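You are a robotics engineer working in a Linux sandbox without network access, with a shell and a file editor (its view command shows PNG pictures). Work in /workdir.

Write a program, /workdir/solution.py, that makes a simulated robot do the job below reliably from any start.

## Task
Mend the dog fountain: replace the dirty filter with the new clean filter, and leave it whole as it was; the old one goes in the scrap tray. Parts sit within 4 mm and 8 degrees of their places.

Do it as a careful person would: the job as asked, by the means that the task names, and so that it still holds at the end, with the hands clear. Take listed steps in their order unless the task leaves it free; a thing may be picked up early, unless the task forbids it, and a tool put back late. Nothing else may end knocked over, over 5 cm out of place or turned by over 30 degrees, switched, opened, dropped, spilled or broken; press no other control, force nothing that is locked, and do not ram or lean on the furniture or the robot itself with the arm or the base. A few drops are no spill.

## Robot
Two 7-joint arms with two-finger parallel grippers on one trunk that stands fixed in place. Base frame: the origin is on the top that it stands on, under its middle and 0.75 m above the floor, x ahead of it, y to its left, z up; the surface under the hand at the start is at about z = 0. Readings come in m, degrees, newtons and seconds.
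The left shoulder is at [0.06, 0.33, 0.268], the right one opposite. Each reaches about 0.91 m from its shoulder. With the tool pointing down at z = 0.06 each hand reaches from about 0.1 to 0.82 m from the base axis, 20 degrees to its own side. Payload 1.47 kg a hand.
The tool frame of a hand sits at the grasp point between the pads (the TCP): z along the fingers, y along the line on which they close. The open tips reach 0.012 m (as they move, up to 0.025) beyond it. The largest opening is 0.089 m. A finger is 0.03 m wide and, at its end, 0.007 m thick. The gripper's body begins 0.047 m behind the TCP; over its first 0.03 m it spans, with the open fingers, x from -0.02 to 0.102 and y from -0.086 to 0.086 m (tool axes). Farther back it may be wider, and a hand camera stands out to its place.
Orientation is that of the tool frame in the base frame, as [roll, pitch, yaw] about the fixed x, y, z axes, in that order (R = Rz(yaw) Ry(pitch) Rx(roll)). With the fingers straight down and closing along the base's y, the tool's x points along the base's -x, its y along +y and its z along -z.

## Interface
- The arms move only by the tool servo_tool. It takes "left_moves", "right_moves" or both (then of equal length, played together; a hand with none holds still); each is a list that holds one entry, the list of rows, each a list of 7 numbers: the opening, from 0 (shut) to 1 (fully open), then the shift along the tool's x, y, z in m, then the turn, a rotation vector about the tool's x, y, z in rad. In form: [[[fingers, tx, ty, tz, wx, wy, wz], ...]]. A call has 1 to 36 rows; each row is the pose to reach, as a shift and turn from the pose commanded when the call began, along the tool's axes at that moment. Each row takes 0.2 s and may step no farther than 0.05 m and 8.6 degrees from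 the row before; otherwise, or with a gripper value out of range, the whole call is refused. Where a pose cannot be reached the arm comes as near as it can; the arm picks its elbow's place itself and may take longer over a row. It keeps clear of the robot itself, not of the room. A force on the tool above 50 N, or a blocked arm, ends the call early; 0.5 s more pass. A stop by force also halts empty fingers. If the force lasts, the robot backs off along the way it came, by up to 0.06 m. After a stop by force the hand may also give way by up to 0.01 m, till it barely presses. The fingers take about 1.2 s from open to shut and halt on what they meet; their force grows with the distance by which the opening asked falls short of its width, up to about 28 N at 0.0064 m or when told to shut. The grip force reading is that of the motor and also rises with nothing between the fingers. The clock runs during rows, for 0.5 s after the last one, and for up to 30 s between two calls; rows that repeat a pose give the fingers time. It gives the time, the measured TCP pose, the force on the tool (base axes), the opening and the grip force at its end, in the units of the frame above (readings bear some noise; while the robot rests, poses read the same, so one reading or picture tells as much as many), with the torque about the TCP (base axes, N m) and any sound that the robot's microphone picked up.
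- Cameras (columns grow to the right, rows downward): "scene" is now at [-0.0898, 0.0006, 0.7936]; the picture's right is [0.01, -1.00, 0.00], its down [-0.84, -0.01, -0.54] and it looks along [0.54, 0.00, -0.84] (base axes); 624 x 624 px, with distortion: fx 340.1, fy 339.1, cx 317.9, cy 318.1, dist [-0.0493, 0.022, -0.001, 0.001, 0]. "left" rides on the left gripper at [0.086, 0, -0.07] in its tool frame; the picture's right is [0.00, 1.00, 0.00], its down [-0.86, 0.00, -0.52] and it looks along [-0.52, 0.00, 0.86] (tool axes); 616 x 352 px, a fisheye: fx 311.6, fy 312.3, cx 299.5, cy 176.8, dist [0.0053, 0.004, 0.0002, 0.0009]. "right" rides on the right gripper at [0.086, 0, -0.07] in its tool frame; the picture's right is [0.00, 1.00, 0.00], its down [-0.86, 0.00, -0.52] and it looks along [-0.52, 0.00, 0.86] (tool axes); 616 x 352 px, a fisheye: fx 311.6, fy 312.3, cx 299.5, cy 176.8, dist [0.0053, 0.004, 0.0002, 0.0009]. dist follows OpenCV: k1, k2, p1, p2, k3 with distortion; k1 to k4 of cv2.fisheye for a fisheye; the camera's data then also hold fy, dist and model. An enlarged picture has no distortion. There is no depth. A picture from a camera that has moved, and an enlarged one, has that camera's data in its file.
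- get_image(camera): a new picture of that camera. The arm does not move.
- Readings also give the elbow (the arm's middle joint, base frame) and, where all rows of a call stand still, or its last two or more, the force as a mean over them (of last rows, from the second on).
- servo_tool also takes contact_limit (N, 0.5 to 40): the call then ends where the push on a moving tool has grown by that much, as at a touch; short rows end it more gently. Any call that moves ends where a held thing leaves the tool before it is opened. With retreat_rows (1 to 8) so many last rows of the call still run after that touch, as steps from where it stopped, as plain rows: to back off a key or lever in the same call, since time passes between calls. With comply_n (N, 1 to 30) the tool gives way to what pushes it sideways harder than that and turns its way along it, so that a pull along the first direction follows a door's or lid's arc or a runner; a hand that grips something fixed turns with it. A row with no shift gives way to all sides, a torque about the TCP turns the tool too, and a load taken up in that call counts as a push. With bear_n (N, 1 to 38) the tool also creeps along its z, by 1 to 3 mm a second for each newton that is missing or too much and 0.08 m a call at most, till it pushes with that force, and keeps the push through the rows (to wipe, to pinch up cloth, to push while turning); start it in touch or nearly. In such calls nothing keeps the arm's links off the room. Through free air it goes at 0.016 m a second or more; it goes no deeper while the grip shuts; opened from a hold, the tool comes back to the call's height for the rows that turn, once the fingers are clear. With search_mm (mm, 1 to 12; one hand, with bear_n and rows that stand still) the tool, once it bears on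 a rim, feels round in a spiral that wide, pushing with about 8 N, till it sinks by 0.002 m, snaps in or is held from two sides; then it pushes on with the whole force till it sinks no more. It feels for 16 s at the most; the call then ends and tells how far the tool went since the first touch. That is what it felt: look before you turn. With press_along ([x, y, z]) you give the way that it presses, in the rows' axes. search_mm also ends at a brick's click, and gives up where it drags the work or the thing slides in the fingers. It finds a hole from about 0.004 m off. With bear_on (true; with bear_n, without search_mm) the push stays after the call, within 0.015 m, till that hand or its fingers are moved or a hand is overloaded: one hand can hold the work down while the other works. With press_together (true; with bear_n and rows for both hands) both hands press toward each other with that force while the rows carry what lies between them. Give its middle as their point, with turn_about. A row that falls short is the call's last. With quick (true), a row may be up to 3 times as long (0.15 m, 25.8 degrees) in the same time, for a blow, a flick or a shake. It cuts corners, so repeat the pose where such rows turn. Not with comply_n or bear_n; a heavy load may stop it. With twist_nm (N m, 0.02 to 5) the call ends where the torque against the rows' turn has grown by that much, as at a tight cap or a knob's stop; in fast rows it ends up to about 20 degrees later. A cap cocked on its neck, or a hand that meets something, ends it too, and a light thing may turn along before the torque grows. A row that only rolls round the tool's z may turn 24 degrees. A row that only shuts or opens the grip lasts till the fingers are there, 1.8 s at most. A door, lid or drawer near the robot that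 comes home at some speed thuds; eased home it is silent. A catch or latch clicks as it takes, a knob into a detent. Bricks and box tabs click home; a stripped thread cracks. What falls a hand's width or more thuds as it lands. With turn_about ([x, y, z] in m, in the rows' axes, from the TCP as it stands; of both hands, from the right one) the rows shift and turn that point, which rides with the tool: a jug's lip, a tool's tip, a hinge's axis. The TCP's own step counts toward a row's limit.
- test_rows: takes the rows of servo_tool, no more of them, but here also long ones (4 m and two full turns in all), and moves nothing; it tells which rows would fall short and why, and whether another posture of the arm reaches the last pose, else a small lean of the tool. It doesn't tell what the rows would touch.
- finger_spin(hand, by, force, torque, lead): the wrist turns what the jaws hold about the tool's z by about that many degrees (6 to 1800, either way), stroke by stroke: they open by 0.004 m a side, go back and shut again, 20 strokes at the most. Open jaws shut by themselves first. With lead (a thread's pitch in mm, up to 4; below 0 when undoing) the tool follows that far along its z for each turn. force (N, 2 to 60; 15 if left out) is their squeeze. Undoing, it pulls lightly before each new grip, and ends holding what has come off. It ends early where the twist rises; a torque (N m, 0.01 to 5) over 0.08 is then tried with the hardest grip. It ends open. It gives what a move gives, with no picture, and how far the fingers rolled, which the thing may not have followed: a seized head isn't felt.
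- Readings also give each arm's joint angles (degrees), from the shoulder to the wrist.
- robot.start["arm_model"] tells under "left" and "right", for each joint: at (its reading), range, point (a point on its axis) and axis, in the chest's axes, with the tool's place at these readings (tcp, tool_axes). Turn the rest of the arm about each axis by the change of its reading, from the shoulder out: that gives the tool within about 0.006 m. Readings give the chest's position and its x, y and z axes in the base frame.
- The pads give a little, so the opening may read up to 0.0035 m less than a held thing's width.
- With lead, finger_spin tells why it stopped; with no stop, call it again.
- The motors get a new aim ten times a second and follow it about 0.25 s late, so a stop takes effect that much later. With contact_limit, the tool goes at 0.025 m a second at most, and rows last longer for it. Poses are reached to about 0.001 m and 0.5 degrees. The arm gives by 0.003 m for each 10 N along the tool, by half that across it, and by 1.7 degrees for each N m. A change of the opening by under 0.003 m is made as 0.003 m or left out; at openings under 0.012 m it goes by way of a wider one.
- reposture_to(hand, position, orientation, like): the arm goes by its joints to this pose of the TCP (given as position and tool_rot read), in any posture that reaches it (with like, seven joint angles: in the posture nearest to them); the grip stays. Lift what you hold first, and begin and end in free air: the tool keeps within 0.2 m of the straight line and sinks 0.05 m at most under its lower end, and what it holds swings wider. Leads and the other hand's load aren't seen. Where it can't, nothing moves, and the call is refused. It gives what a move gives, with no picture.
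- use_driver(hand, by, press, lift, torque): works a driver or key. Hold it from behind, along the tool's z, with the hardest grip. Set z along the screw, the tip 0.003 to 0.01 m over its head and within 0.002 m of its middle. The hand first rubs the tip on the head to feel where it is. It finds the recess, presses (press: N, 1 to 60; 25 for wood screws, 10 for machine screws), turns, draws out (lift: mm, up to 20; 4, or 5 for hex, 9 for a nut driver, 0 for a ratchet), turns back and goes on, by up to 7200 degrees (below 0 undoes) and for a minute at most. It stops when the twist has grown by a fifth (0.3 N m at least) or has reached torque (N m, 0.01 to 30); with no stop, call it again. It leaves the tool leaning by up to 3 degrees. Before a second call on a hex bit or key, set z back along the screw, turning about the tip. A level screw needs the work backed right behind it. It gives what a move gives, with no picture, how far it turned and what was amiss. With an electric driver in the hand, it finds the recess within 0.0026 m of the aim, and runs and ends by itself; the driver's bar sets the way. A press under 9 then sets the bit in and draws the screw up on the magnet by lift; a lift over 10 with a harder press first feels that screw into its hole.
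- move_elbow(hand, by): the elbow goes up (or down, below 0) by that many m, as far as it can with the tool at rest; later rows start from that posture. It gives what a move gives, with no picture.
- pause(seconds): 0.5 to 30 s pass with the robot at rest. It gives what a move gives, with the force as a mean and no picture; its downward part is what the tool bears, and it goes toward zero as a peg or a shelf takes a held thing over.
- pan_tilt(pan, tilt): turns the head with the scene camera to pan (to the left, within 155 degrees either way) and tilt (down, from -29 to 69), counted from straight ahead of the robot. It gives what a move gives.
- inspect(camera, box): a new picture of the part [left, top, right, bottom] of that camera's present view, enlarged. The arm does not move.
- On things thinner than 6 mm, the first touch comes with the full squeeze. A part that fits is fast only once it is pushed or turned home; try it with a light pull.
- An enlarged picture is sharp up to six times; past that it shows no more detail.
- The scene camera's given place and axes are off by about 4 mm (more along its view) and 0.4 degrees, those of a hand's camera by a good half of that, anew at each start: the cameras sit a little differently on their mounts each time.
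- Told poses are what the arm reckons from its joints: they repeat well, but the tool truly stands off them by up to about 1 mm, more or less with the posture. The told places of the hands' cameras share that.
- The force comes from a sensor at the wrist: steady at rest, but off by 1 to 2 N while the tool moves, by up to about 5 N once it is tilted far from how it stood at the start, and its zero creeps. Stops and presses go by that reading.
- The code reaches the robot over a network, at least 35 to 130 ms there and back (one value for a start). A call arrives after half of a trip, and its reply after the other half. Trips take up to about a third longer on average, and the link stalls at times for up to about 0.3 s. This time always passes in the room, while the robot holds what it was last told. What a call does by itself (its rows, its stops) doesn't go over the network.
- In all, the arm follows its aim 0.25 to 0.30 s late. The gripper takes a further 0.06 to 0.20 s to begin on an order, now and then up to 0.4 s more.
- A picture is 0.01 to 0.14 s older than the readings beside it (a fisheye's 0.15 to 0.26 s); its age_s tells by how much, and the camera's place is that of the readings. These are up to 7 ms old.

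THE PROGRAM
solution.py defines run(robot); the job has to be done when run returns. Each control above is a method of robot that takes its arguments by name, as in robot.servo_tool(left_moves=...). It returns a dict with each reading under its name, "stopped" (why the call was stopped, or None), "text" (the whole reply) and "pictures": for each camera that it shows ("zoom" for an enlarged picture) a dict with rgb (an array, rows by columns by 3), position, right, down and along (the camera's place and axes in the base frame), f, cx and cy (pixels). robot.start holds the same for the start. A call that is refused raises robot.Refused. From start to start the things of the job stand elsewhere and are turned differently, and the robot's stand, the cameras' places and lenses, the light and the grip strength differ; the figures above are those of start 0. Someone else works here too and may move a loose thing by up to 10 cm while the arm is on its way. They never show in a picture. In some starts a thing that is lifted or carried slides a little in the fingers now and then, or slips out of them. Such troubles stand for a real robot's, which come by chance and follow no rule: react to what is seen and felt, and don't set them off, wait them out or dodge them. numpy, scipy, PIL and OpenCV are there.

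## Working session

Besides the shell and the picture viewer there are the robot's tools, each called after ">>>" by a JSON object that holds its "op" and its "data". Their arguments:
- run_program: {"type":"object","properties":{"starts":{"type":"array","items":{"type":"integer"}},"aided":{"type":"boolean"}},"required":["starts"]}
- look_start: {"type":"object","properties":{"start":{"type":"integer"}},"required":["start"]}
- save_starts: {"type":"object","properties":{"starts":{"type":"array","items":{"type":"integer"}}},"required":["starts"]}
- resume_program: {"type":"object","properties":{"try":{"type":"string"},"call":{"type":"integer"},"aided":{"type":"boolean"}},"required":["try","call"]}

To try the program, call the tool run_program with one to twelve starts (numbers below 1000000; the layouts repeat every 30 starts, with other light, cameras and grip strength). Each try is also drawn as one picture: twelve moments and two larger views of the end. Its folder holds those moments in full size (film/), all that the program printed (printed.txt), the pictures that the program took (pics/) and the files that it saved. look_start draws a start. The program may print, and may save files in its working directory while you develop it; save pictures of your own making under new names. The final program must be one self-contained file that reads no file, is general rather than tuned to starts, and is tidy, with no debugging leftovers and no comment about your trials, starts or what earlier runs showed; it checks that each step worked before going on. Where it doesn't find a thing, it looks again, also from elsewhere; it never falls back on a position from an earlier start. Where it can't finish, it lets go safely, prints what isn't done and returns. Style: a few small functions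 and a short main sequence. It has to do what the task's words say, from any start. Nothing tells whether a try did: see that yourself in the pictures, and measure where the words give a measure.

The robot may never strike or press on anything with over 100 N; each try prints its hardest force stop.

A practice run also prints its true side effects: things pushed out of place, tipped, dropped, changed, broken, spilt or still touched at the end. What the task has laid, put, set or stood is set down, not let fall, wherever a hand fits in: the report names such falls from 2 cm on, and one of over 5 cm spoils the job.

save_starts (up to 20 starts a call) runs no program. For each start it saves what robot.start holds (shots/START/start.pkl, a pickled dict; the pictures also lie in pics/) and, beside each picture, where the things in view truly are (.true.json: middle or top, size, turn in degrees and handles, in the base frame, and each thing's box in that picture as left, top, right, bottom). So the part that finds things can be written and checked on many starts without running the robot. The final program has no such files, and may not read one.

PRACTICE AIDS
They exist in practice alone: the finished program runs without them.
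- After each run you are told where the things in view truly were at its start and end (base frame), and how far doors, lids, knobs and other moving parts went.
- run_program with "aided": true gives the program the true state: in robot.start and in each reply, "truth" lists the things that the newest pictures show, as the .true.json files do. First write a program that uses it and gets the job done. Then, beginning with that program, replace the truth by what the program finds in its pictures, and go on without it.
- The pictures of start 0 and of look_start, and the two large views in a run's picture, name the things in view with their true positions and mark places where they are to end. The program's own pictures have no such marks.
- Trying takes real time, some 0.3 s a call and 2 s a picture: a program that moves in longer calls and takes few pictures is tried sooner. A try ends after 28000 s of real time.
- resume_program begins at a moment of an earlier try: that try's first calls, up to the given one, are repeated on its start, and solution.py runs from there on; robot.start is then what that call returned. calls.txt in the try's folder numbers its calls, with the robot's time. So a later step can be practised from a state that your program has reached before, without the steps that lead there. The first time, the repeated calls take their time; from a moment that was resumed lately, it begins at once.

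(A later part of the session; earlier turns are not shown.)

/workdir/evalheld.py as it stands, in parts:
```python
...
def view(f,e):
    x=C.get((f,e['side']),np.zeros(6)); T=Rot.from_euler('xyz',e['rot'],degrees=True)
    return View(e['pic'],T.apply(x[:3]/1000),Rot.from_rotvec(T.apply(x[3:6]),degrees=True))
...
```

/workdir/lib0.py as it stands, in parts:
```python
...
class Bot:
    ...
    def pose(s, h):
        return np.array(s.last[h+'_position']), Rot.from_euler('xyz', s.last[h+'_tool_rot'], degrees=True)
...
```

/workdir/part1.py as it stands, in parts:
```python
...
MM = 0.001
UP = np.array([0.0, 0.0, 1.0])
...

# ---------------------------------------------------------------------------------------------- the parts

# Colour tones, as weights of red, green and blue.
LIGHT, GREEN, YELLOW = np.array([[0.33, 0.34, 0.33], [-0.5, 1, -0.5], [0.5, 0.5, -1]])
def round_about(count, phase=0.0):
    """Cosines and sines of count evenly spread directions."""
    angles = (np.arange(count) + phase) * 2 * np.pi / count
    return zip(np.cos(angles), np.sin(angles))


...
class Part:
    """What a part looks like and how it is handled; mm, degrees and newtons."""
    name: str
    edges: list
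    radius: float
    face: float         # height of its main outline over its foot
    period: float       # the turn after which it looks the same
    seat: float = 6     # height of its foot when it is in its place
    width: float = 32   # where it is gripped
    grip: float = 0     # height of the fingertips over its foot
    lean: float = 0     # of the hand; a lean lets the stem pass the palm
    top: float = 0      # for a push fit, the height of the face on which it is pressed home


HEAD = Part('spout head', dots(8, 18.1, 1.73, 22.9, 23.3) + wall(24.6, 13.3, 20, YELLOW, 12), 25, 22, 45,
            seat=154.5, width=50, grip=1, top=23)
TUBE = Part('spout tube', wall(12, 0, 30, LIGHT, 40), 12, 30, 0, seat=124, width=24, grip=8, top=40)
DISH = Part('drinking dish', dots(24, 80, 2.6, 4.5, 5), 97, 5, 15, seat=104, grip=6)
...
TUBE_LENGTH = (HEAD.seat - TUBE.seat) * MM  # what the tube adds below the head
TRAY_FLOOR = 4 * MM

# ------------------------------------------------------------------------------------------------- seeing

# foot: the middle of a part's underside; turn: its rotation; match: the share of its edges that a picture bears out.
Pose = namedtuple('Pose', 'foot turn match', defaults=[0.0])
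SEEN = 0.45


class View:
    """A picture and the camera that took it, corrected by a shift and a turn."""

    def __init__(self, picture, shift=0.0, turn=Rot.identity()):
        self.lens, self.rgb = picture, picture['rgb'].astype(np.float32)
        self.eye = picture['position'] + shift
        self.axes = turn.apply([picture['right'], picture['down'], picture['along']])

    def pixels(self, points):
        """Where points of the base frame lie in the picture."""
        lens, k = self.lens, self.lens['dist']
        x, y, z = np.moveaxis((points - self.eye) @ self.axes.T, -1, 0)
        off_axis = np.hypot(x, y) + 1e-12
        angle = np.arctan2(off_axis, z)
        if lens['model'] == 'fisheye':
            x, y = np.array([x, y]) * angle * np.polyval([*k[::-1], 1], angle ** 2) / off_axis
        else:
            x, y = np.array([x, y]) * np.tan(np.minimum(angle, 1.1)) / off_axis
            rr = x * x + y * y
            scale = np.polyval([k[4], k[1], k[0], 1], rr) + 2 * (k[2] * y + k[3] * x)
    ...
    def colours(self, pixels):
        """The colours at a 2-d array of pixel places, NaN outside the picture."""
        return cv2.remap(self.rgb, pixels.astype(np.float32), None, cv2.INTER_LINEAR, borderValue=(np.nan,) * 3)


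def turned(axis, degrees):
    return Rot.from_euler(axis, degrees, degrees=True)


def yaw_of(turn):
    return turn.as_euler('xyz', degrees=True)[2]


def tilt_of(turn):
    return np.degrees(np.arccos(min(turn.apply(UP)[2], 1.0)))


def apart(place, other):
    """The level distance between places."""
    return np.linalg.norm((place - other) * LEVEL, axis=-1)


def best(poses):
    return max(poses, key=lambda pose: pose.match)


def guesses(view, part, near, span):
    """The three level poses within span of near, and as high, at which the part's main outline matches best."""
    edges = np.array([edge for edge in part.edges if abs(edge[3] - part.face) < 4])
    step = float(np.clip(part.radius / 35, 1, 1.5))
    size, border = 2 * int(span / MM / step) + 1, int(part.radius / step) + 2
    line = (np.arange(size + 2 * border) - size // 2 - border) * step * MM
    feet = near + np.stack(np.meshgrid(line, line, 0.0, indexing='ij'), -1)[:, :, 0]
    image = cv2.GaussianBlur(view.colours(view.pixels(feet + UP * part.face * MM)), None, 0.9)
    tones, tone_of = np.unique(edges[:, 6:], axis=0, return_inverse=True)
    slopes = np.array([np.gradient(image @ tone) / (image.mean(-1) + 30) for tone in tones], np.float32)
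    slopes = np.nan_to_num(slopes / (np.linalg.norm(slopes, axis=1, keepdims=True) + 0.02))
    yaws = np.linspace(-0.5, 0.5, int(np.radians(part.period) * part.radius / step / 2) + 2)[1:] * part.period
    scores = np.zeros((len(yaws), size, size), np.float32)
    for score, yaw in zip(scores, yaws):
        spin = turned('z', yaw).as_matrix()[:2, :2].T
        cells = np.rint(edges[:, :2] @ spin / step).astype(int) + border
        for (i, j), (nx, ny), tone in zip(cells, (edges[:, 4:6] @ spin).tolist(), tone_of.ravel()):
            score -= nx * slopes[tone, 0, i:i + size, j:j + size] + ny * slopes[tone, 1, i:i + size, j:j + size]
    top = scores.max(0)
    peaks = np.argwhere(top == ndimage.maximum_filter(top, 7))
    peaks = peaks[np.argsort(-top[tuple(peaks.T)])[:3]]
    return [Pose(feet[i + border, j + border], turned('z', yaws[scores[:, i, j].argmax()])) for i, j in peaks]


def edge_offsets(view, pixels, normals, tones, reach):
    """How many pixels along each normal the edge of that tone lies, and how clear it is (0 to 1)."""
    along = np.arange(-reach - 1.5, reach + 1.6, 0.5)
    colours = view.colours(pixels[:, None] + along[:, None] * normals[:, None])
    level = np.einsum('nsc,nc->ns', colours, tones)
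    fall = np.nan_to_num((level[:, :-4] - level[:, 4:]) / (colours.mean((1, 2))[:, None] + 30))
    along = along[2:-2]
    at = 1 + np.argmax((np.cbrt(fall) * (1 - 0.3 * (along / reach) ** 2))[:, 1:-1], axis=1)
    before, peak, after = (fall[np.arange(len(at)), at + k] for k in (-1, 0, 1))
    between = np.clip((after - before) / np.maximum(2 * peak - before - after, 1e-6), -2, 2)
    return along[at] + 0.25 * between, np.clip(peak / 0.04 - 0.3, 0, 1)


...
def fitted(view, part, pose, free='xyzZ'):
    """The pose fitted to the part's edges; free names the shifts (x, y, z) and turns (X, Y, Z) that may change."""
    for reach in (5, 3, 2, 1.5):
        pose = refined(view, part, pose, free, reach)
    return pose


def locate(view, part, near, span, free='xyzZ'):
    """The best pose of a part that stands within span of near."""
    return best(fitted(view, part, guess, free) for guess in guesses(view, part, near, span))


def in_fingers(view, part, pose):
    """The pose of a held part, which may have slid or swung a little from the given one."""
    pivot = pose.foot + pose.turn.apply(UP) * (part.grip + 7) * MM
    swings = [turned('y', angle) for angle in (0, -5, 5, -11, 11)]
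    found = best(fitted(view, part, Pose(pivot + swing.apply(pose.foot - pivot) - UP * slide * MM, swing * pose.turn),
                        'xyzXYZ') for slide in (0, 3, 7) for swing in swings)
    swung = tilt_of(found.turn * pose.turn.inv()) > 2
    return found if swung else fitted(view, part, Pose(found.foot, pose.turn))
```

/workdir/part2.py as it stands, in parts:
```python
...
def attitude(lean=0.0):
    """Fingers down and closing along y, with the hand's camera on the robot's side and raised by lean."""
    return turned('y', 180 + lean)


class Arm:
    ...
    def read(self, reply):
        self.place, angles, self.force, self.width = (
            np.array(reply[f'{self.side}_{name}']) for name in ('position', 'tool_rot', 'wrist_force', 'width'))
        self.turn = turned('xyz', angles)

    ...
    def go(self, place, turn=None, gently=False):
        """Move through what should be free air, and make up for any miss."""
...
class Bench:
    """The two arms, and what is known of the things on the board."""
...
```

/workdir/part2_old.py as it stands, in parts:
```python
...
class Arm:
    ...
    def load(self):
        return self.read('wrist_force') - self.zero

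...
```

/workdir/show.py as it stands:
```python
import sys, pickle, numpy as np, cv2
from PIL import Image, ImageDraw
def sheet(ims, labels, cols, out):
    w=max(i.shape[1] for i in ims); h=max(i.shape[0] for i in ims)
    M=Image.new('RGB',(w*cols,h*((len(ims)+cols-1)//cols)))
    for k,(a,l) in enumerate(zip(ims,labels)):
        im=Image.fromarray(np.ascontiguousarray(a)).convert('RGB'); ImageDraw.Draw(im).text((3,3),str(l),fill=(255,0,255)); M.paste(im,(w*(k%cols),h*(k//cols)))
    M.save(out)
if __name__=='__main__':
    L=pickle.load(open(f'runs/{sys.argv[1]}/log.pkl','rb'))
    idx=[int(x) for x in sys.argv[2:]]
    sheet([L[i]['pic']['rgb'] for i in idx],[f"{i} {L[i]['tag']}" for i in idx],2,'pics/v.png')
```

```bash
cd /workdir && tail -5 runs/027_start36/calls.txt | cut -c1-300; grep -h -B8 -A10 "not in the fingers" runs/027_start39/debug.txt | cut -c1-200 | head -50; grep -h -B6 -A8 "not in the fingers" runs/024_start41/debug.txt | cut -c1-200 | head -50; python - <<'E'
import pickle
L=pickle.load(open('runs/028_start36/log.pkl','rb'))
for l in L[2:4]:
    for k,t in l['truth'].items(): print(t)
    print({k:v for k,v in l['pic'].items() if k!='rgb'})
E
```

```text
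217 256.4 s servo_tool
218 258.1 s servo_tool
219 258.9 s servo_tool
220 259.7 s servo_tool
221 260.6 s servo_tool
[746 891s]   sight hair strainer #86 [336.1  50.8  81.8] yaw -2 tilt 0.0 m 0.54 
[746 891s] MOVE right drinking dish fit
[753 897s]   axis #87 [335.5  51.5] [('drin', '0.22', '103.7'), ('bowl', '0.79', '5.7')] None
[756 900s]   sight drinking dish #88 [ 272.4 -156.1    5.9] yaw -0 tilt 0.0 m 1.00 
[760 910s]   sight drinking dish #89 [ 272.3 -155.3    6.1] yaw -0 tilt 0.0 m 0.92 
[763 914s]   sight drinking dish #90 [ 272.  -155.5    6.5] yaw -0 tilt 0.0 m 0.83 
[766 917s]   sight drinking dish #91 [ 272.2 -155.4    6.3] yaw -0 tilt 0.0 m 0.74 
[773 926s]   ! r [ 271.9 -155.4  101.7] ['stopped in row 16 (right hand): the held thing left the tool; the commanded pose is now the measured one', 'stopped in row 16 (right hand): the held thing lef
[773 926s] TROUBLE the drinking dish is not in the fingers
[774 927s] TROUBLE the drinking dish is not in the fingers
[775 928s] TROUBLE the drinking dish is not in the fingers
[785 941s]   axis #92 [335.9  50.5] [('drin', '0.21', '105.3'), ('bowl', '0.96', '5.7')] None
[788 945s]   sight drinking dish #93 NONE [ 259.4 -158.    71.8] yaw -6 tilt 0.0 m 0.39 
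[791 947s]   sight drinking dish #94 [ 271.2 -157.1    6.1] yaw -0 tilt 0.0 m 1.00 
[795 959s]   sight drinking dish #95 [ 271.4 -156.5    6.3] yaw -0 tilt 0.0 m 0.93 
[797 962s]   sight drinking dish #96 [ 270.6 -156.     6.3] yaw -0 tilt 0.0 m 0.81 
[799 965s]   sight drinking dish #97 [ 271.2 -156.6    6.5] yaw -0 tilt 0.0 m 0.78 
[814 983s]   slide r 147.6 14 True [ 271.  -156.3  147.8] load [ 0.1  0.  -1.4] foot 116.7
[819 988s]   hold drinking dish #98 moved [-0.6 -1.7 -0.4] 4.7deg m 0.39 
[821 992s]   hold drinking dish #99 moved [ 2.   1.3 -2.2] 3.5deg m 0.27 
[831 1001s]   slide r 175.1 7 True [335.9  51.1 174.5] load [0.2 0.3 0. ] foot 143.4
[235 286s]   axis #31 [335.8  -0.3] [('drin', '0.20', '106.1'), ('bowl', '0.71', '5.4')] None
[238 288s]   sight dirty filter #32 [336.4  -0.6  53.2] yaw 30 tilt 0.0 m 0.82 
[242 295s]   sight dirty filter #33 [336.7  -0.4  54.1] yaw 30 tilt 0.0 m 0.71 
[245 298s]   sight dirty filter #34 [336.9  -0.3  54.9] yaw 30 tilt 0.0 m 0.66 
[247 301s]   sight dirty filter #35 [336.6  -0.   55.4] yaw 30 tilt 0.0 m 0.57 
[254 309s]   ! r [343.3   0.3 133.6] ['stopped in row 10 (right hand): the held thing left the tool; the commanded pose is now the measured one', 'stopped in row 10 (right hand): the held thing left t
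[254 309s] TROUBLE the dirty filter is not in the fingers
[255 311s] TROUBLE the dirty filter is not in the fingers
[256 312s] TROUBLE the dirty filter is not in the fingers
[267 327s]   axis #36 [335.4  -1.1] [('drin', '0.19', '105.1'), ('bowl', '0.90', '4.5')] None
[270 329s]   sight dirty filter #37 [336.2   0.8  53.6] yaw 30 tilt 0.0 m 0.82 
[274 336s]   sight dirty filter #38 [336.9   0.6  54.7] yaw 30 tilt 0.0 m 0.70 
[276 338s]   sight dirty filter #39 [336.9   0.1  55. ] yaw 30 tilt 0.0 m 0.64 
[278 341s]   sight dirty filter #40 [336.8   0.2  55.3] yaw 30 tilt 0.0 m 0.61 
[293 358s]   slide r 198.9 14 True [343.2   0.  199.4] load [-0.1 -0.1 -0.5] foot 156.4
[298 364s]   sight scrap tray #41 [ 434.6 -359.3    8.2] yaw -0 tilt 0.0 m 0.67 
[301 367s]   hold dirty filter #42 moved [-0.8 -0.2  0.7] 0.2deg m 0.59 
--
[331 404s]   axis #46 [335.2   0.9] [('drin', '0.27', '98.3'), ('bowl', '0.89', '5.3')] None
[334 409s]   sight clean filter #47 [416.6 394.8   6. ] yaw 4 tilt 0.0 m 0.97 
[338 418s]   sight clean filter #48 [417.1 394.6   6.1] yaw 4 tilt 0.0 m 0.88 
[341 422s]   sight clean filter #49 [416.9 394.8   6.1] yaw 3 tilt 0.0 m 0.83 
[344 425s]   sight clean filter #50 [417.1 394.7   6.2] yaw 3 tilt 0.0 m 0.81 
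[351 433s]   ! l [423.6 390.8  82.8] ['stopped in row 8 (left hand): the held thing left the tool; the commanded pose is now the measured one', 'stopped in row 8 (left hand): the held thing left the t
[351 433s] TROUBLE the clean filter is not in the fingers
[352 434s] TROUBLE the clean filter is not in the fingers
[353 434s] TROUBLE the clean filter is not in the fingers
[364 448s]   axis #51 [335.8   1. ] [('drin', '0.25', '98.0'), ('bowl', '0.91', '5.5')] None
[367 453s]   sight clean filter #52 [417.3 394.6   6.3] yaw 3 tilt 0.0 m 0.97 
[372 463s]   sight clean filter #53 [417.  395.3   6.2] yaw 3 tilt 0.0 m 0.91 
[375 467s]   sight clean filter #54 [417.  395.1   6.2] yaw 3 tilt 0.0 m 0.83 
[378 470s]   sight clean filter #55 [417.1 394.8   6.1] yaw 3 tilt 0.0 m 0.81 
[393 488s]   slide l 157.7 14 True [423.7 392.1 157.8] load [ 0.1 -0.1 -0.4] foot 116.1
[398 495s]   hold clean filter #56 moved [0.1 0.9 0.2] 0.0deg m 0.74 
[401 499s]   hold clean filter #57 moved [-0.3  0.1  0.1] 0.1deg m 0.72 
{'name': 'clean filter', 'centre': [0.373, 0.256, 0.019], 'size': [0.11, 0.11, 0.026], 'yaw': -88.0, 'tilt': 0, 'foot_top_z': [0.006, 0.032]}
{'name': 'drinking dish', 'centre': [0.336, 0.0, 0.114], 'size': [0.194, 0.194, 0.02], 'yaw': -90.0, 'tilt': 0, 'foot_top_z': [0.104, 0.124]}
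{'name': 'spout tube', 'centre': [0.344, 0.04, 0.127], 'size': [0.024, 0.024, 0.04], 'yaw': -92.0, 'tilt': 0, 'foot_top_z': [0.107, 0.147]}
{'name': 'spout head', 'centre': [0.477, 0.159, 0.018], 'size': [0.05, 0.05, 0.023], 'yaw': -90.0, 'tilt': 0, 'foot_top_z': [0.006, 0.029]}
{'name': 'fountain scrap', 'top': [0.436, -0.36, 0.01], 'size': [0.144, 0.144], 'yaw': -90.0}
{'name': 'dog fountain', 'centre': [0.336, 0.0, 0.077], 'size': [0.184, 0.184, 0.142], 'yaw': -90.0, 'tilt': 0, 'foot_top_z': [0.006, 0.148]}
{'name': 'grey work board', 'centre': [0.366, 0.0, 0.003], 'size': [0.92, 0.4, 0.006], 'yaw': -90.0, 'tilt': 0, 'foot_top_z': [0.0, 0.006]}
{'name': 'scrap tray', 'centre': [0.436, -0.36, 0.019], 'size': [0.15, 0.15, 0.025], 'yaw': -90.0, 'tilt': 0, 'foot_top_z': [0.006, 0.031]}
{'name': 'dog fountain leaflet', 'centre': [0.75, -0.357, 0.133], 'size': [0.42, 0.193, 0.265], 'yaw': -92.0, 'tilt': 0, 'foot_top_z': [0.0, 0.265]}
{'name': 'yellow t-shirt', 'centre': [0.692, -0.009, 0.032], 'corners': [[0.793, -0.06, 0.004], [0.645, 0.108, 0.008], [0.593, 0.035, 0.002], [0.763, -0.109, 0.004]], 'top_z': 0.111, 'own_corners': [[0.771, -0.005, 0.001], [0.699, -0.013, 0.001], [0.643, 0.089, 0.001], [0.747, -0.086, 0.001]], 'lies_open': 0.21, 'neck': [0.608, 0.013, 0.005]}
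{'position': array([2.396e-01, 2.000e-04, 3.039e-01]), 'right': array([-0.0021,  1.    ,  0.0017]), 'down': array([7.505e-01, 5.000e-04, 6.609e-01]), 'along': array([ 0.6609,  0.0027, -0.7505]), 'f': 311.6, 'cx': 299.5, 'cy': 176.8, 'fy': 312.3, 'dist': array([0.0053, 0.004 , 0.0002, 0.0009]), 'model': 'fisheye', 'age_s': 0.192}
{'name': 'clean filter', 'centre': [0.373, 0.256, 0.019], 'size': [0.11, 0.11, 0.026], 'yaw': -88.0, 'tilt': 0, 'foot_top_z': [0.006, 0.032]}
{'name': 'drinking dish', 'centre': [0.336, 0.0, 0.114], 'size': [0.194, 0.194, 0.02], 'yaw': -90.0, 'tilt': 0, 'foot_top_z': [0.104, 0.124]}
{'name': 'spout tube', 'centre': [0.344, 0.04, 0.127], 'size': [0.024, 0.024, 0.04], 'yaw': -92.0, 'tilt': 0, 'foot_top_z': [0.107, 0.147]}
{'name': 'spout head', 'centre': [0.497, 0.269, 0.018], 'size': [0.05, 0.05, 0.023], 'yaw': 75.0, 'tilt': 180, 'foot_top_z': [0.006, 0.029]}
{'name': 'fountain scrap', 'top': [0.436, -0.36, 0.01], 'size': [0.144, 0.144], 'yaw': -90.0}
{'name': 'scrap tray', 'centre': [0.436, -0.36, 0.019], 'size': [0.15, 0.15, 0.025], 'yaw': -90.0, 'tilt': 0, 'foot_top_z': [0.006, 0.031]}
{'name': 'folded purple t-shirt', 'centre': [0.715, 0.345, 0.031], 'size': [0.189, 0.229, 0.021], 'yaw': 91.0, 'tilt': 0, 'foot_top_z': [0.021, 0.042]}
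{'name': 'folded green t-shirt', 'centre': [0.705, 0.34, 0.01], 'size': [0.189, 0.229, 0.021], 'yaw': 89.0, 'tilt': 0, 'foot_top_z': [-0.002, 0.022]}
{'name': 'dog fountain', 'centre': [0.336, 0.0, 0.077], 'size': [0.184, 0.184, 0.142], 'yaw': -90.0, 'tilt': 0, 'foot_top_z': [0.006, 0.148]}
{'name': 'grey work board', 'centre': [0.366, 0.0, 0.003], 'size': [0.92, 0.4, 0.006], 'yaw': -90.0, 'tilt': 0, 'foot_top_z': [0.0, 0.006]}
{'name': 'yellow t-shirt', 'centre': [0.692, -0.009, 0.032], 'corners': [[0.793, -0.06, 0.004], [0.645, 0.108, 0.008], [0.593, 0.035, 0.002], [0.763, -0.109, 0.004]], 'top_z': 0.111, 'own_corners': [[0.771, -0.005, 0.001], [0.699, -0.013, 0.001], [0.643, 0.089, 0.001], [0.747, -0.086, 0.001]], 'lies_open': 0.21, 'neck': [0.608, 0.013, 0.005]}
{'name': 'dog fountain leaflet', 'centre': [0.75, -0.357, 0.133], 'size': [0.42, 0.193, 0.265], 'yaw': -92.0, 'tilt': 0, 'foot_top_z': [0.0, 0.265]}
{'position': array([0.4319, 0.2512, 0.349 ]), 'right': array([ 0.0035,  1.    , -0.0027]), 'down': array([ 0.994 , -0.0032,  0.1096]), 'along': array([ 0.1096, -0.0031, -0.994 ]), 'f': 311.6, 'cx': 299.5, 'cy': 176.8, 'fy': 312.3, 'dist': array([0.0053, 0.004 , 0.0002, 0.0009]), 'model': 'fisheye', 'age_s': 0.216}
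```

```bash
cd /workdir && python - <<'E'
import pickle, numpy as np, cv2
from show import sheet
A=pickle.load(open('runs/028_start36/log.pkl','rb')); B=pickle.load(open('runs/027_start36/log.pkl','rb'))
ims=[A[3]['pic']['rgb'],A[5]['pic']['rgb'],B[22]['pic']['rgb'],B[26]['pic']['rgb'],A[0]['pic']['rgb'],B[20]['pic']['rgb']]
sheet(ims,['A3','A5','B22','B26','A0','B20'],2,'pics/v.png')
E
```

```text
(no output)
```

View /workdir/pics/v.png

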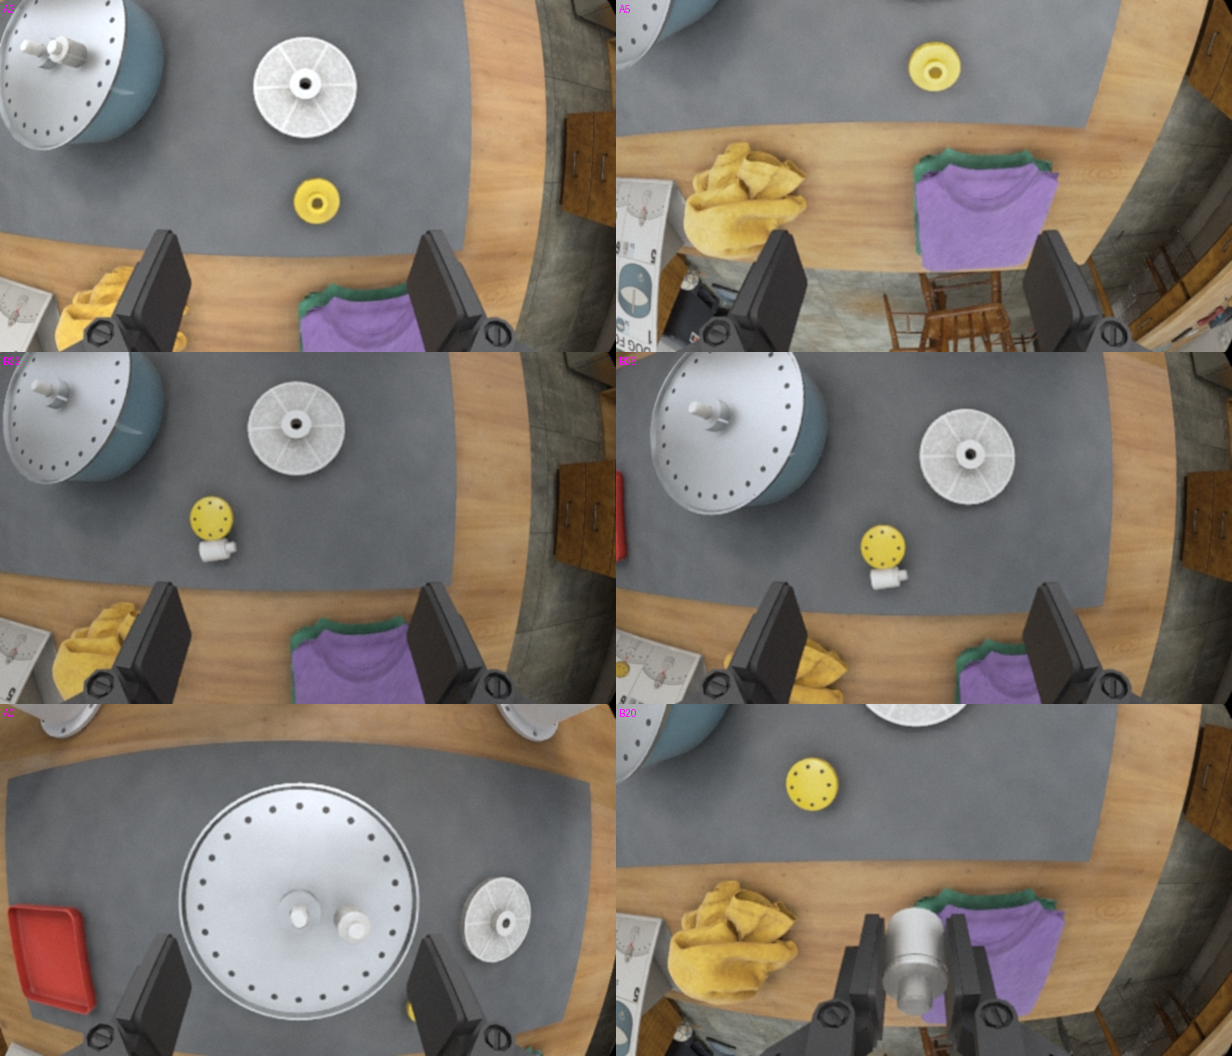

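```bash
cd /workdir && cat > t_hand.py <<'E'

def run(robot):
    import pickle
    log = []
    bench = Bench(robot); a, b = bench.left, bench.right
    bench.axis = np.array([0.336, 0.0, 0.0])
    a.opening = 0.044
    a.go(np.array([0.40, 0.12, 0.33]), attitude(0))
    b.go(np.array([0.40, -0.25, 0.36]), attitude(0))
    b.go(np.array([0.40, -0.15, 0.36]), turned('z', -90) * attitude(90))
    log.append(robot.get_image(camera='right')['pictures']['right']); print(a.place, b.place, b.turn.as_euler('xyz', degrees=True))
    a.go(np.array([0.40, 0.12, 0.33]), turned('z', 90) * attitude(0))
    log.append(robot.get_image(camera='right')['pictures']['right'])
    pickle.dump(log, open('log.pkl', 'wb'))
    r = robot.test_rows(left_moves=[[[1, 0, 0, 0, 0, 0, 2.8]]]); print(r['text'], [k for k in r])
    r = robot.test_rows(left_moves=[[[1, 0, 0, 0, 0, 0, -2.8]]]); print(r['text'])
E
cat part1.py part2.py t_hand.py > solution.py
```

```text
(no output)
```

>>> {"op": "run_program", "data": {"starts": [36]}}

```text
start 36: the program ran to its end; ended at 14 s after 12 calls; force stops 0; side effects: none; picture: runs/029_start36/film.png
truly, at the start (base frame, m): clean filter middle [0.373, 0.256, 0.019], turned -88.0 degrees; drinking dish middle [0.336, 0.0, 0.114], turned -90.0 degrees; spout tube middle [0.336, 0.0, 0.144], turned -90.0 degrees; spout head middle [0.336, 0.0, 0.166], turned -90.0 degrees; fountain scrap top [0.436, -0.36, 0.01], turned -90.0 degrees; dog fountain middle [0.336, 0.0, 0.077], turned -90.0 degrees; grey work board middle [0.366, 0.0, 0.003], turned -90.0 degrees; scrap tray middle [0.436, -0.36, 0.019], turned -90.0 degrees
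truly, at the end (base frame, m): clean filter middle [0.373, 0.256, 0.019], turned -88.0 degrees; drinking dish middle [0.336, 0.0, 0.114], turned -90.0 degrees; spout tube middle [0.336, 0.0, 0.144], turned -90.0 degrees; spout head middle [0.336, 0.0, 0.166], turned -90.0 degrees; fountain scrap top [0.436, -0.36, 0.01], turned -90.0 degrees; dog fountain middle [0.336, 0.0, 0.077], turned -90.0 degrees; grey work board middle [0.366, 0.0, 0.003], turned -90.0 degrees; scrap tray middle [0.436, -0.36, 0.019], turned -90.0 degrees; yellow t-shirt middle [0.692, -0.009, 0.032], its own corners (two of the hem, then the upper outer ends) [[0.771, -0.005, 0.001], [0.699, -0.013, 0.001], [0.643, 0.089, 0.001], [0.747, -0.086, 0.001]], the middle of its top edge [0.608, 0.013, 0.005], 21% lying open
[0.3995 0.1192 0.3303] [ 0.4002 -0.1502  0.3605] [  65.4  -89.8 -155.4]
every row is in reach ['stopped', 'text', 'every row is in reach', 'pictures']
every row is in reach
```

```bash
cd /workdir && python - <<'E'
import pickle, numpy as np, cv2
from show import sheet
from part1 import *
L=pickle.load(open('runs/029_start36/log.pkl','rb'))
ims=[]
for p in L:
    v=View(p)
    xs=np.arange(0.25,0.55,0.0005); zs=np.arange(0.56,0.29,-0.0005)
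    P=np.stack(np.meshgrid(xs,[0.12],zs,indexing='ij'),-1)[:,0].transpose(1,0,2)
    im=np.nan_to_num(v.colours(v.pixels(P))).astype(np.uint8).copy()
    for x in np.arange(-0.14,0.141,0.02):
        i=int((0.40+x-0.25)/0.0005); cv2.line(im,(i,0),(i,539),(255,0,0) if abs(x)<1e-6 else (0,255,255),1)
    for z in np.arange(-0.02,0.23,0.02):
        i=int((0.56-0.33-z)/0.0005); cv2.line(im,(0,i),(599,i),(255,0,0) if abs(z)<1e-6 else (0,255,255),1)
    ims.append(im)
sheet(ims+[p['rgb'] for p in L],['side','front','',''],2,'pics/v.png')
E
```

```text
(no output)
```

View /workdir/pics/v.png

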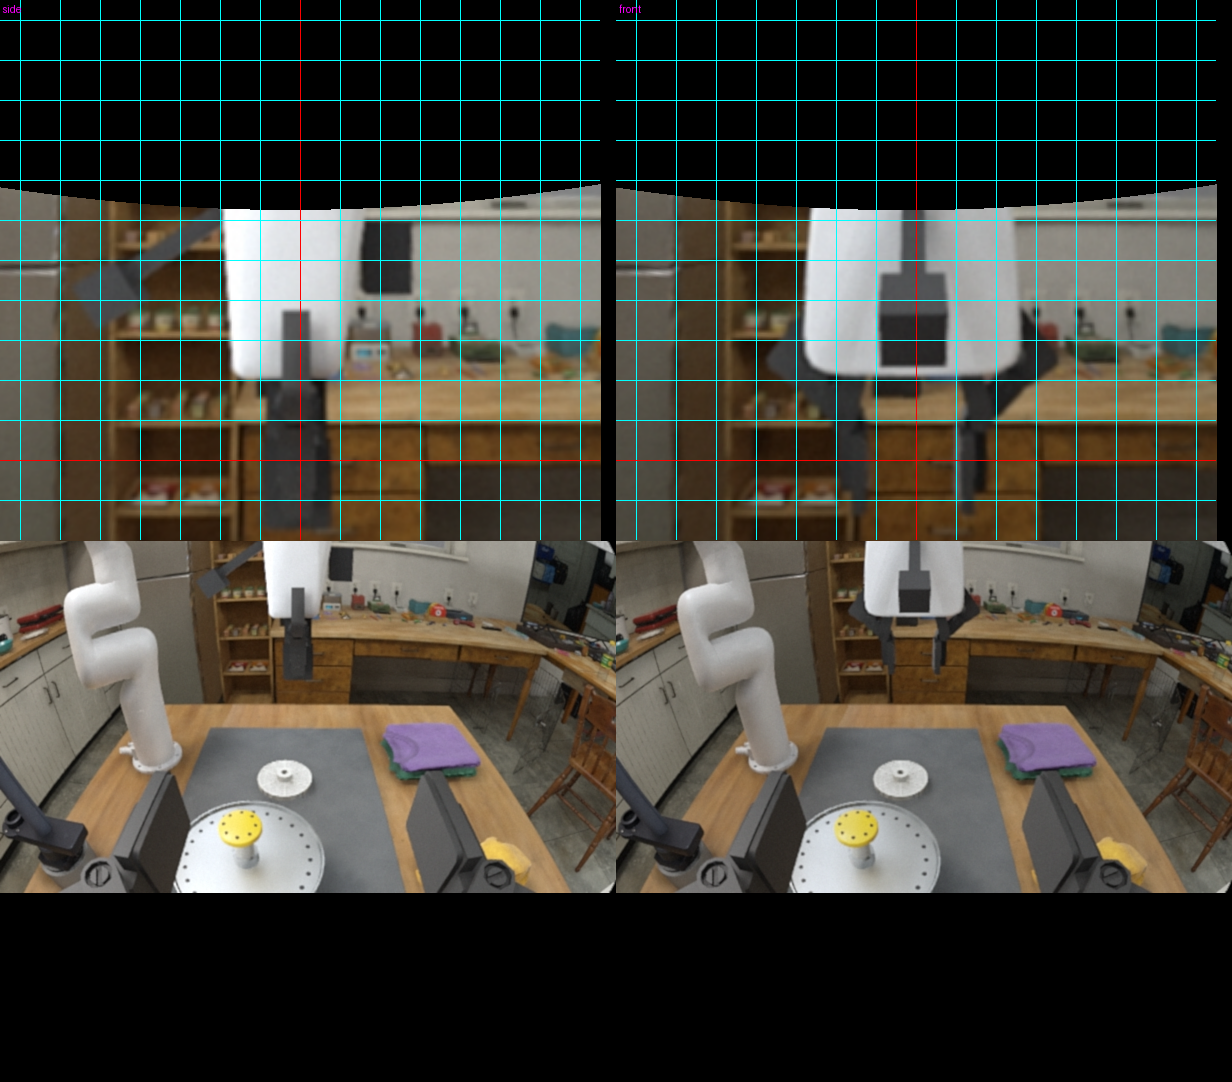

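```bash
cd /workdir && cp part1.py part1_v2.py && cp part2.py part2_v2.py && python - <<'E'
s=open('part1.py').read()
s=s.replace('''    top: float = 0      # for a push fit, the height of the face on which it is pressed home
''','''    top: float = 0      # for a push fit, the height of the face on which it is pressed home
    waist: float = 0    # for a part that can topple, the height at which it is picked up again
    tilt: float = 0     # for the look of a toppled part, how it lies
''')
s=s.replace("seat=154.5, width=50, grip=1, top=23)","seat=154.5, width=50, grip=1, top=23, waist=16.5)")
s=s.replace("seat=124, width=24, grip=8, top=40)","seat=124, width=24, grip=8, top=40, waist=24)")
s=s.replace('''TRAY_FLOOR = 4 * MM
''','''TRAY_FLOOR = 4 * MM
DISH_FLOOR = 107 * MM


def lying(part, tilt, steps):
    """The outline from above of a part made of round steps (radius, low, top, tone) that lies with its top to -x."""
    skin = np.array([[radius * c, radius * s, z, *tone] for radius, low, top, tone in steps
                     for z in np.linspace(low, top, 60) for c, s in round_about(180)])
    skin[:, :3] = turned('y', -tilt).apply(skin[:, :3])
    shadow = np.zeros((500, 500), np.uint8)
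    for cells in np.split(np.rint(skin[:, :2] * 4 + 250).astype(np.int32), len(steps)):
        cv2.fillConvexPoly(shadow, cv2.convexHull(cells), 1)
    rim = (cv2.findContours(shadow, cv2.RETR_EXTERNAL, cv2.CHAIN_APPROX_NONE)[0][0][::6, 0] - 250) / 4
    edges = []
    for place, (dx, dy) in zip(rim[1::2], rim[2::2] - rim[:-2:2]):
        gaps = np.linalg.norm(skin[:, :2] - place, axis=1)
        near = skin[gaps < gaps.min() + 0.4]
        edges.append([*place, near[:, 2].min(), near[:, 2].max(), *np.array([-dy, dx]) / np.hypot(dx, dy), *near[0, 3:]])
    return replace(part, edges=edges, radius=abs(rim).max(), face=np.mean(edges, axis=0)[3],
                   period=360 * bool(tilt % 180), seat=-skin[:, 2].min(), tilt=tilt)


HEAD_STEPS = [(12, 0, 13.3, YELLOW), (24.6, 13.3, 20, YELLOW), (21, 20, 23, YELLOW)]
TUBE_STEPS = [(12, 0, 30, LIGHT), (6, 30, 40, LIGHT)]
FALLEN = {TUBE: [lying(TUBE, tilt, TUBE_STEPS) for tilt in (0, 90)],
          HEAD: [lying(HEAD, tilt, HEAD_STEPS) for tilt in (45, 90, 180)]
          + [lying(HEAD, 73, HEAD_STEPS + [(12, -30.5, 0, LIGHT)])]}
''')
# move turned up
t='''def turned(axis, degrees):
    return Rot.from_euler(axis, degrees, degrees=True)


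'''
s=s.replace(t,'')
s=s.replace('''# ---------------------------------------------------------------------------------------------- the parts
''',t+'''# ---------------------------------------------------------------------------------------------- the parts
''')
a=s.index('def guesses'); b=s.index('def edge_offsets')
s=s[:a]+'''def guesses(view, part, near, span):
    """The three level poses within span of near, and as high, at which the part's edges match best."""
    edges, step = np.array(part.edges), float(np.clip(part.radius / 35, 1, 1.5))
    size, border = 2 * int(span / MM / step) + 1, int(part.radius / step) + 20
    line = (np.arange(size + 2 * border) - size // 2 - border) * step * MM
    feet = near + np.stack(np.meshgrid(line, line, 0.0, indexing='ij'), -1)[:, :, 0]
    image = cv2.GaussianBlur(view.colours(view.pixels(feet + UP * part.face * MM)), None, 0.9)
    tones, tone_of = np.unique(edges[:, 6:], axis=0, return_inverse=True)
    slopes = np.array([np.gradient(image @ tone) / (image.mean(-1) + 30) for tone in tones], np.float32)
    slopes = np.nan_to_num(slopes / (np.linalg.norm(slopes, axis=1, keepdims=True) + 0.02))
    ray = near + UP * part.face * MM - view.eye
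    yaws = np.linspace(-0.5, 0.5, int(np.radians(part.period) * part.radius / step / 2) + 2)[1:] * part.period
    scores = np.zeros((len(yaws), size, size), np.float32)
    for score, yaw in zip(scores, yaws):
        spin = turned('z', yaw).as_matrix()[:2, :2].T
        normals = edges[:, 4:6] @ spin
        drops = part.face - np.where(normals @ ray[:2] < 0, edges[:, 2], edges[:, 3])
        cells = np.rint((edges[:, :2] @ spin + np.outer(drops, ray[:2] / ray[2])) / step).astype(int) + border
        for (i, j), (nx, ny), tone in zip(cells.clip(0, 2 * border), normals.tolist(), tone_of.ravel()):
            score -= nx * slopes[tone, 0, i:i + size, j:j + size] + ny * slopes[tone, 1, i:i + size, j:j + size]
    top = scores.max(0)
    peaks = np.argwhere(top == ndimage.maximum_filter(top, 7))
    peaks = peaks[np.argsort(-top[tuple(peaks.T)])[:3]]
    return [Pose(feet[i + border, j + border], turned('z', yaws[scores[:, i, j].argmax()])) for i, j in peaks]


'''+s[b:]
a=s.index('def in_fingers')
s=s[:a]+'''def locate_fallen(view, part, floor, span):
    """The best pose of a small part that lies, any way up, within span of a place on a level floor."""
    found = [(shape, locate(view, shape, floor + UP * shape.seat * MM, span, 'xyZ')) for shape in FALLEN[part]]
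    return best(pose._replace(turn=pose.turn * turned('y', -shape.tilt)) for shape, pose in found)


def untwisted(part, pose, last):
    """Of the poses in which a part looks the same, the one that is turned least from the last."""
    twist = yaw_of(last.turn.inv() * pose.turn)
    twist = part.period * round(twist / part.period) if part.period else twist
    return pose._replace(turn=pose.turn * turned('z', -twist))


def in_fingers(view, part, pose):
    """The pose of a held part, which may have slid, twisted or swung a little from the given one."""
    pivot = pose.foot + pose.turn.apply(UP) * (part.grip + 7) * MM
    swings = [turned('y', angle) for angle in (0, -5, 5, -11, 11)]
    starts = [Pose(pivot + swing.apply(pose.foot - pivot) - UP * slide * MM, swing * pose.turn)
              for slide in (0, 3, 7) for swing in swings]
    starts += [guesses(view, part, pose.foot - UP * slide * MM, 0.008)[0] for slide in range(0, 12, 2)]
    found = untwisted(part, best(fitted(view, part, start, 'xyzXYZ') for start in starts), pose)
    if tilt_of(found.turn * pose.turn.inv()) > 2:
        return found
    return fitted(view, part, Pose(found.foot, turned('z', yaw_of(found.turn * pose.turn.inv())) * pose.turn))
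'''
open('part1.py','w').write(s)
E
cat > t_fall.py <<'E'
import pickle, time, numpy as np, cv2
t=time.time()
from part1 import *
print('import', time.time()-t)
np.set_printoptions(precision=1, suppress=True, linewidth=200)
for p in FALLEN:
    for sh in FALLEN[p]:
        e=np.array(sh.edges); print(p.name, sh.tilt, len(e), sh.radius, round(sh.face,1), round(sh.seat,1), 'outward', np.mean(((e[:,:2]-e[:,:2].mean(0))*e[:,4:6]).sum(1)>0))
A=pickle.load(open('runs/028_start36/log.pkl','rb')); B=pickle.load(open('runs/027_start36/log.pkl','rb'))
def t(l,part,floor,span):
    v=View(l['pic']); t0=time.time()
    r=[(sh.tilt,locate(v,sh,np.array(floor)+UP*sh.seat*MM,span,'xyZ')) for sh in FALLEN[part]]
    print(part.name, [(a,(b.foot*1000)[:2].round(1).tolist(),round(yaw_of(b.turn)),round(float(b.match),2)) for a,b in r], round(time.time()-t0,1))
for i in (0,1,2): t(A[i],TUBE,[0.336,0,0.107],0.08); t(A[i],HEAD,[0.336,0,0.107],0.08)
for i in (3,4,5): t(A[i],HEAD,[0.40,0.25,0.006],0.2); t(A[i],TUBE,[0.40,0.25,0.006],0.2)
for i in (22,25,26): t(B[i],TUBE,[0.40,0.2,0.006],0.2); t(B[i],HEAD,[0.40,0.2,0.006],0.2)
for i in (21,24): t(B[i],TUBE,[0.336,0,0.107],0.08)
E
python t_fall.py
```

```text
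import 0.871788501739502
spout tube 0 22 12.0 30.0 -0.0 outward 1.0
spout tube 90 42 40.0 5.0 12.0 outward 1.0
spout head 45 43 31.5 12.4 8.5 outward 1.0
spout head 90 47 24.5 11.3 24.6 outward 1.0
spout head 180 46 24.5 -13.3 23.0 outward 1.0
spout head 73 62 32.75 1.0 20.4 outward 0.9354838709677419
spout tube [(0, [334.1, 70.3], 1, 0.27), (90, [259.8, 37.7], 74, 0.42)] 0.2
spout head [(45, [416.1, 81.2], 135, 0.13), (90, [398.2, 69.9], -96, 0.08), (180, [353.6, 32.3], -2, 0.05), (73, [410.2, 69.6], 133, 0.26)] 0.6
spout tube [(0, [379.3, -37.5], -2, 0.38), (90, [392.4, -60.4], -40, 0.51)] 0.2
spout head [(45, [383.9, 0.8], 67, 0.17), (90, [398.5, -17.3], -90, 0.19), (180, [401.6, -18.3], 1, 0.17), (73, [369.4, -38.0], -45, 0.3)] 0.6
spout tube [(0, [373.5, 47.2], 11, 0.33), (90, [315.5, 75.2], 179, 0.3)] 0.2
spout head [(45, [394.6, 82.5], -103, 0.24), (90, [365.6, 76.1], -104, 0.25), (180, [345.0, 53.0], -4, 0.08), (73, [389.7, 82.1], -29, 0.19)] 0.6
spout head [(45, [501.7, 273.2], 33, 0.7), (90, [464.7, 261.5], -164, 0.33), (180, [495.3, 268.4], 0, 1.0), (73, [576.8, 343.3], 87, 0.31)] 2.1
spout tube [(0, [370.1, 259.8], -1, 0.5), (90, [410.0, 235.3], -105, 0.44)] 0.6
spout head [(45, [495.3, 260.1], -85, 0.84), (90, [585.5, 137.0], 1, 0.42), (180, [496.7, 267.5], 0, 1.0), (73, [581.4, 244.1], 90, 0.41)] 2.1
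spout tube [(0, [370.5, 252.9], 2, 0.59), (90, [412.2, 237.5], -102, 0.52)] 0.6
spout head [(45, [501.5, 272.5], 25, 0.67), (90, [470.1, 274.4], 160, 0.45), (180, [496.2, 269.8], 0, 0.72), (73, [492.8, 262.0], -56, 0.31)] 2.1
spout tube [(0, [505.4, 270.9], 77, 0.55), (90, [479.9, 288.1], 99, 0.37)] 0.6
spout tube [(0, [510.7, 158.4], -24, 0.68), (90, [515.1, 145.3], -81, 0.74)] 0.6
spout head [(45, [479.4, 149.4], -70, 0.86), (90, [493.1, 148.7], -33, 0.48), (180, [475.4, 156.1], 0, 0.57), (73, [491.3, 158.8], -10, 0.46)] 2.1
spout tube [(0, [511.6, 157.1], -35, 0.49), (90, [514.8, 145.2], -82, 0.72)] 0.6
spout head [(45, [486.8, 156.3], -13, 0.65), (90, [488.6, 143.1], -50, 0.45), (180, [476.7, 157.3], 0, 0.59), (73, [490.3, 158.1], -5, 0.52)] 2.1
spout tube [(0, [509.6, 156.4], 13, 0.48), (90, [514.9, 145.2], -81, 0.76)] 0.6
spout head [(45, [482.0, 152.2], -47, 0.74), (90, [601.6, 54.7], -130, 0.51), (180, [476.7, 157.4], 0, 0.59), (73, [491.3, 158.0], -5, 0.45)] 2.1
spout tube [(0, [315.0, 68.8], 2, 0.27), (90, [272.3, 56.2], 59, 0.37)] 0.2
spout tube [(0, [316.2, 69.2], 2, 0.29), (90, [260.9, 39.7], 74, 0.38)] 0.2
```

```bash
cd /workdir && python - <<'E'
import pickle, numpy as np, cv2
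from part1 import *
from show import sheet
A=pickle.load(open('runs/028_start36/log.pkl','rb'))
ims=[]
for i in (0,1,2):
    v=View(A[i]['pic']); c=v.pixels(np.array([0.340,0.025,0.125])).astype(int)
    cr=v.rgb[max(c[1]-60,0):c[1]+60,c[0]-60:c[0]+60]
    w=cv2.GaussianBlur(cr[...,0]-cr[...,2],None,0.8); print(np.percentile(w,[5,50,95]))
    ims+= [cv2.resize(cr.astype(np.uint8),None,fx=3,fy=3,interpolation=cv2.INTER_CUBIC), cv2.resize(np.clip((w+20)*8,0,255).astype(np.uint8),None,fx=3,fy=3,interpolation=cv2.INTER_CUBIC)]
sheet(ims[::2]+ims[1::2],['']*6,3,'pics/v.png')
E
```

```text
[-12.7199522  -10.88800383  -1.36466106]
[-13.92095094 -11.95437622   2.70553205]
[-12.614464   -10.07899284   1.25065491]
```

View /workdir/pics/v.png

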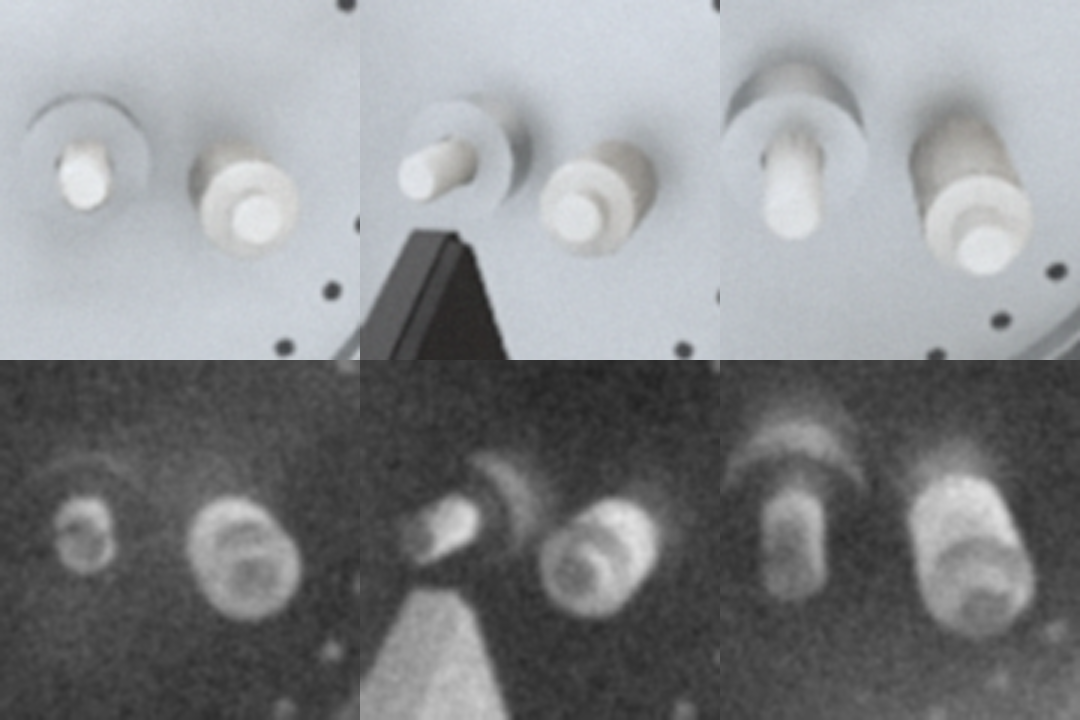

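```bash
cd /workdir && cat > t_warm.py <<'E'
import pickle, glob, re, numpy as np
from part1 import *
np.set_printoptions(precision=1, suppress=True, linewidth=200)
for g in (2,):
    W=np.array([1,0,-1.])*g
    shapes=[lying(TUBE,t,[(12,0,30,W),(6,30,40,W)]) for t in (0,90)]
    for d in sorted(glob.glob('runs/027_*'))+sorted(glob.glob('runs/024_*')):
        txt=open(d+'/debug.txt').read(); L=pickle.load(open(d+'/log.pkl','rb'))
        rows=re.findall(r'sight spout tube #(\d+) \[ *([-\d.]+) +([-\d.]+) +124\. *\]',txt)
        out=[]
        for i,x,y in rows:
            v=View(L[int(i)]['pic']); a=np.array([float(x),float(y),124])*MM
            p=locate(v,shapes[0],a,0.08,'xyZ'); out.append(f"{p.match:.2f}/{apart(p.foot,a)*1000:.0f}")
        print(d,out)
    A=pickle.load(open('runs/028_start36/log.pkl','rb')); B=pickle.load(open('runs/027_start36/log.pkl','rb'))
    for l in A[:3]+[B[21],B[24]]:
        v=View(l['pic']); print([(sh.tilt,(p.foot*1000).round(1).tolist(),round(float(p.match),2)) for sh in shapes for p in [locate(v,sh,np.array([.336,0,.107+sh.seat*MM]),0.08,'xyZ')]])
E
python t_warm.py
```

```text
runs/027_start30 []
runs/027_start33 ['0.75/2', '0.78/2', '0.56/2', '0.54/6', '0.74/2']
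runs/027_start34 ['0.96/6', '0.81/4', '0.38/67', '0.33/81', '0.81/4']
runs/027_start35 ['0.74/1', '0.64/2', '0.44/81', '0.55/80', '0.65/2']
runs/027_start36 ['0.58/1', '0.72/1', '0.55/72', '0.36/80']
runs/027_start38 []
runs/027_start39 ['0.64/2', '0.58/1', '0.64/1', '0.59/1', '0.80/1', '0.43/69', '0.46/79', '0.60/2']
runs/027_start40 []
runs/024_start32 []
runs/024_start37 []
runs/024_start41 []
runs/024_start48 []
[(0, [343.9, 39.9, 107.0], 0.91), (90, [335.0, 32.6, 119.0], 0.34)]
[(0, [343.9, 39.6, 107.0], 0.79), (90, [363.6, -15.4, 119.0], 0.52)]
[(0, [344.1, 40.7, 107.0], 0.77), (90, [358.4, 47.2, 119.0], 0.44)]
[(0, [372.4, -78.6, 107.0], 0.2), (90, [403.4, -82.9, 119.0], 0.29)]
[(0, [402.6, 82.3, 107.0], 0.35), (90, [412.3, 66.8, 119.0], 0.27)]
```

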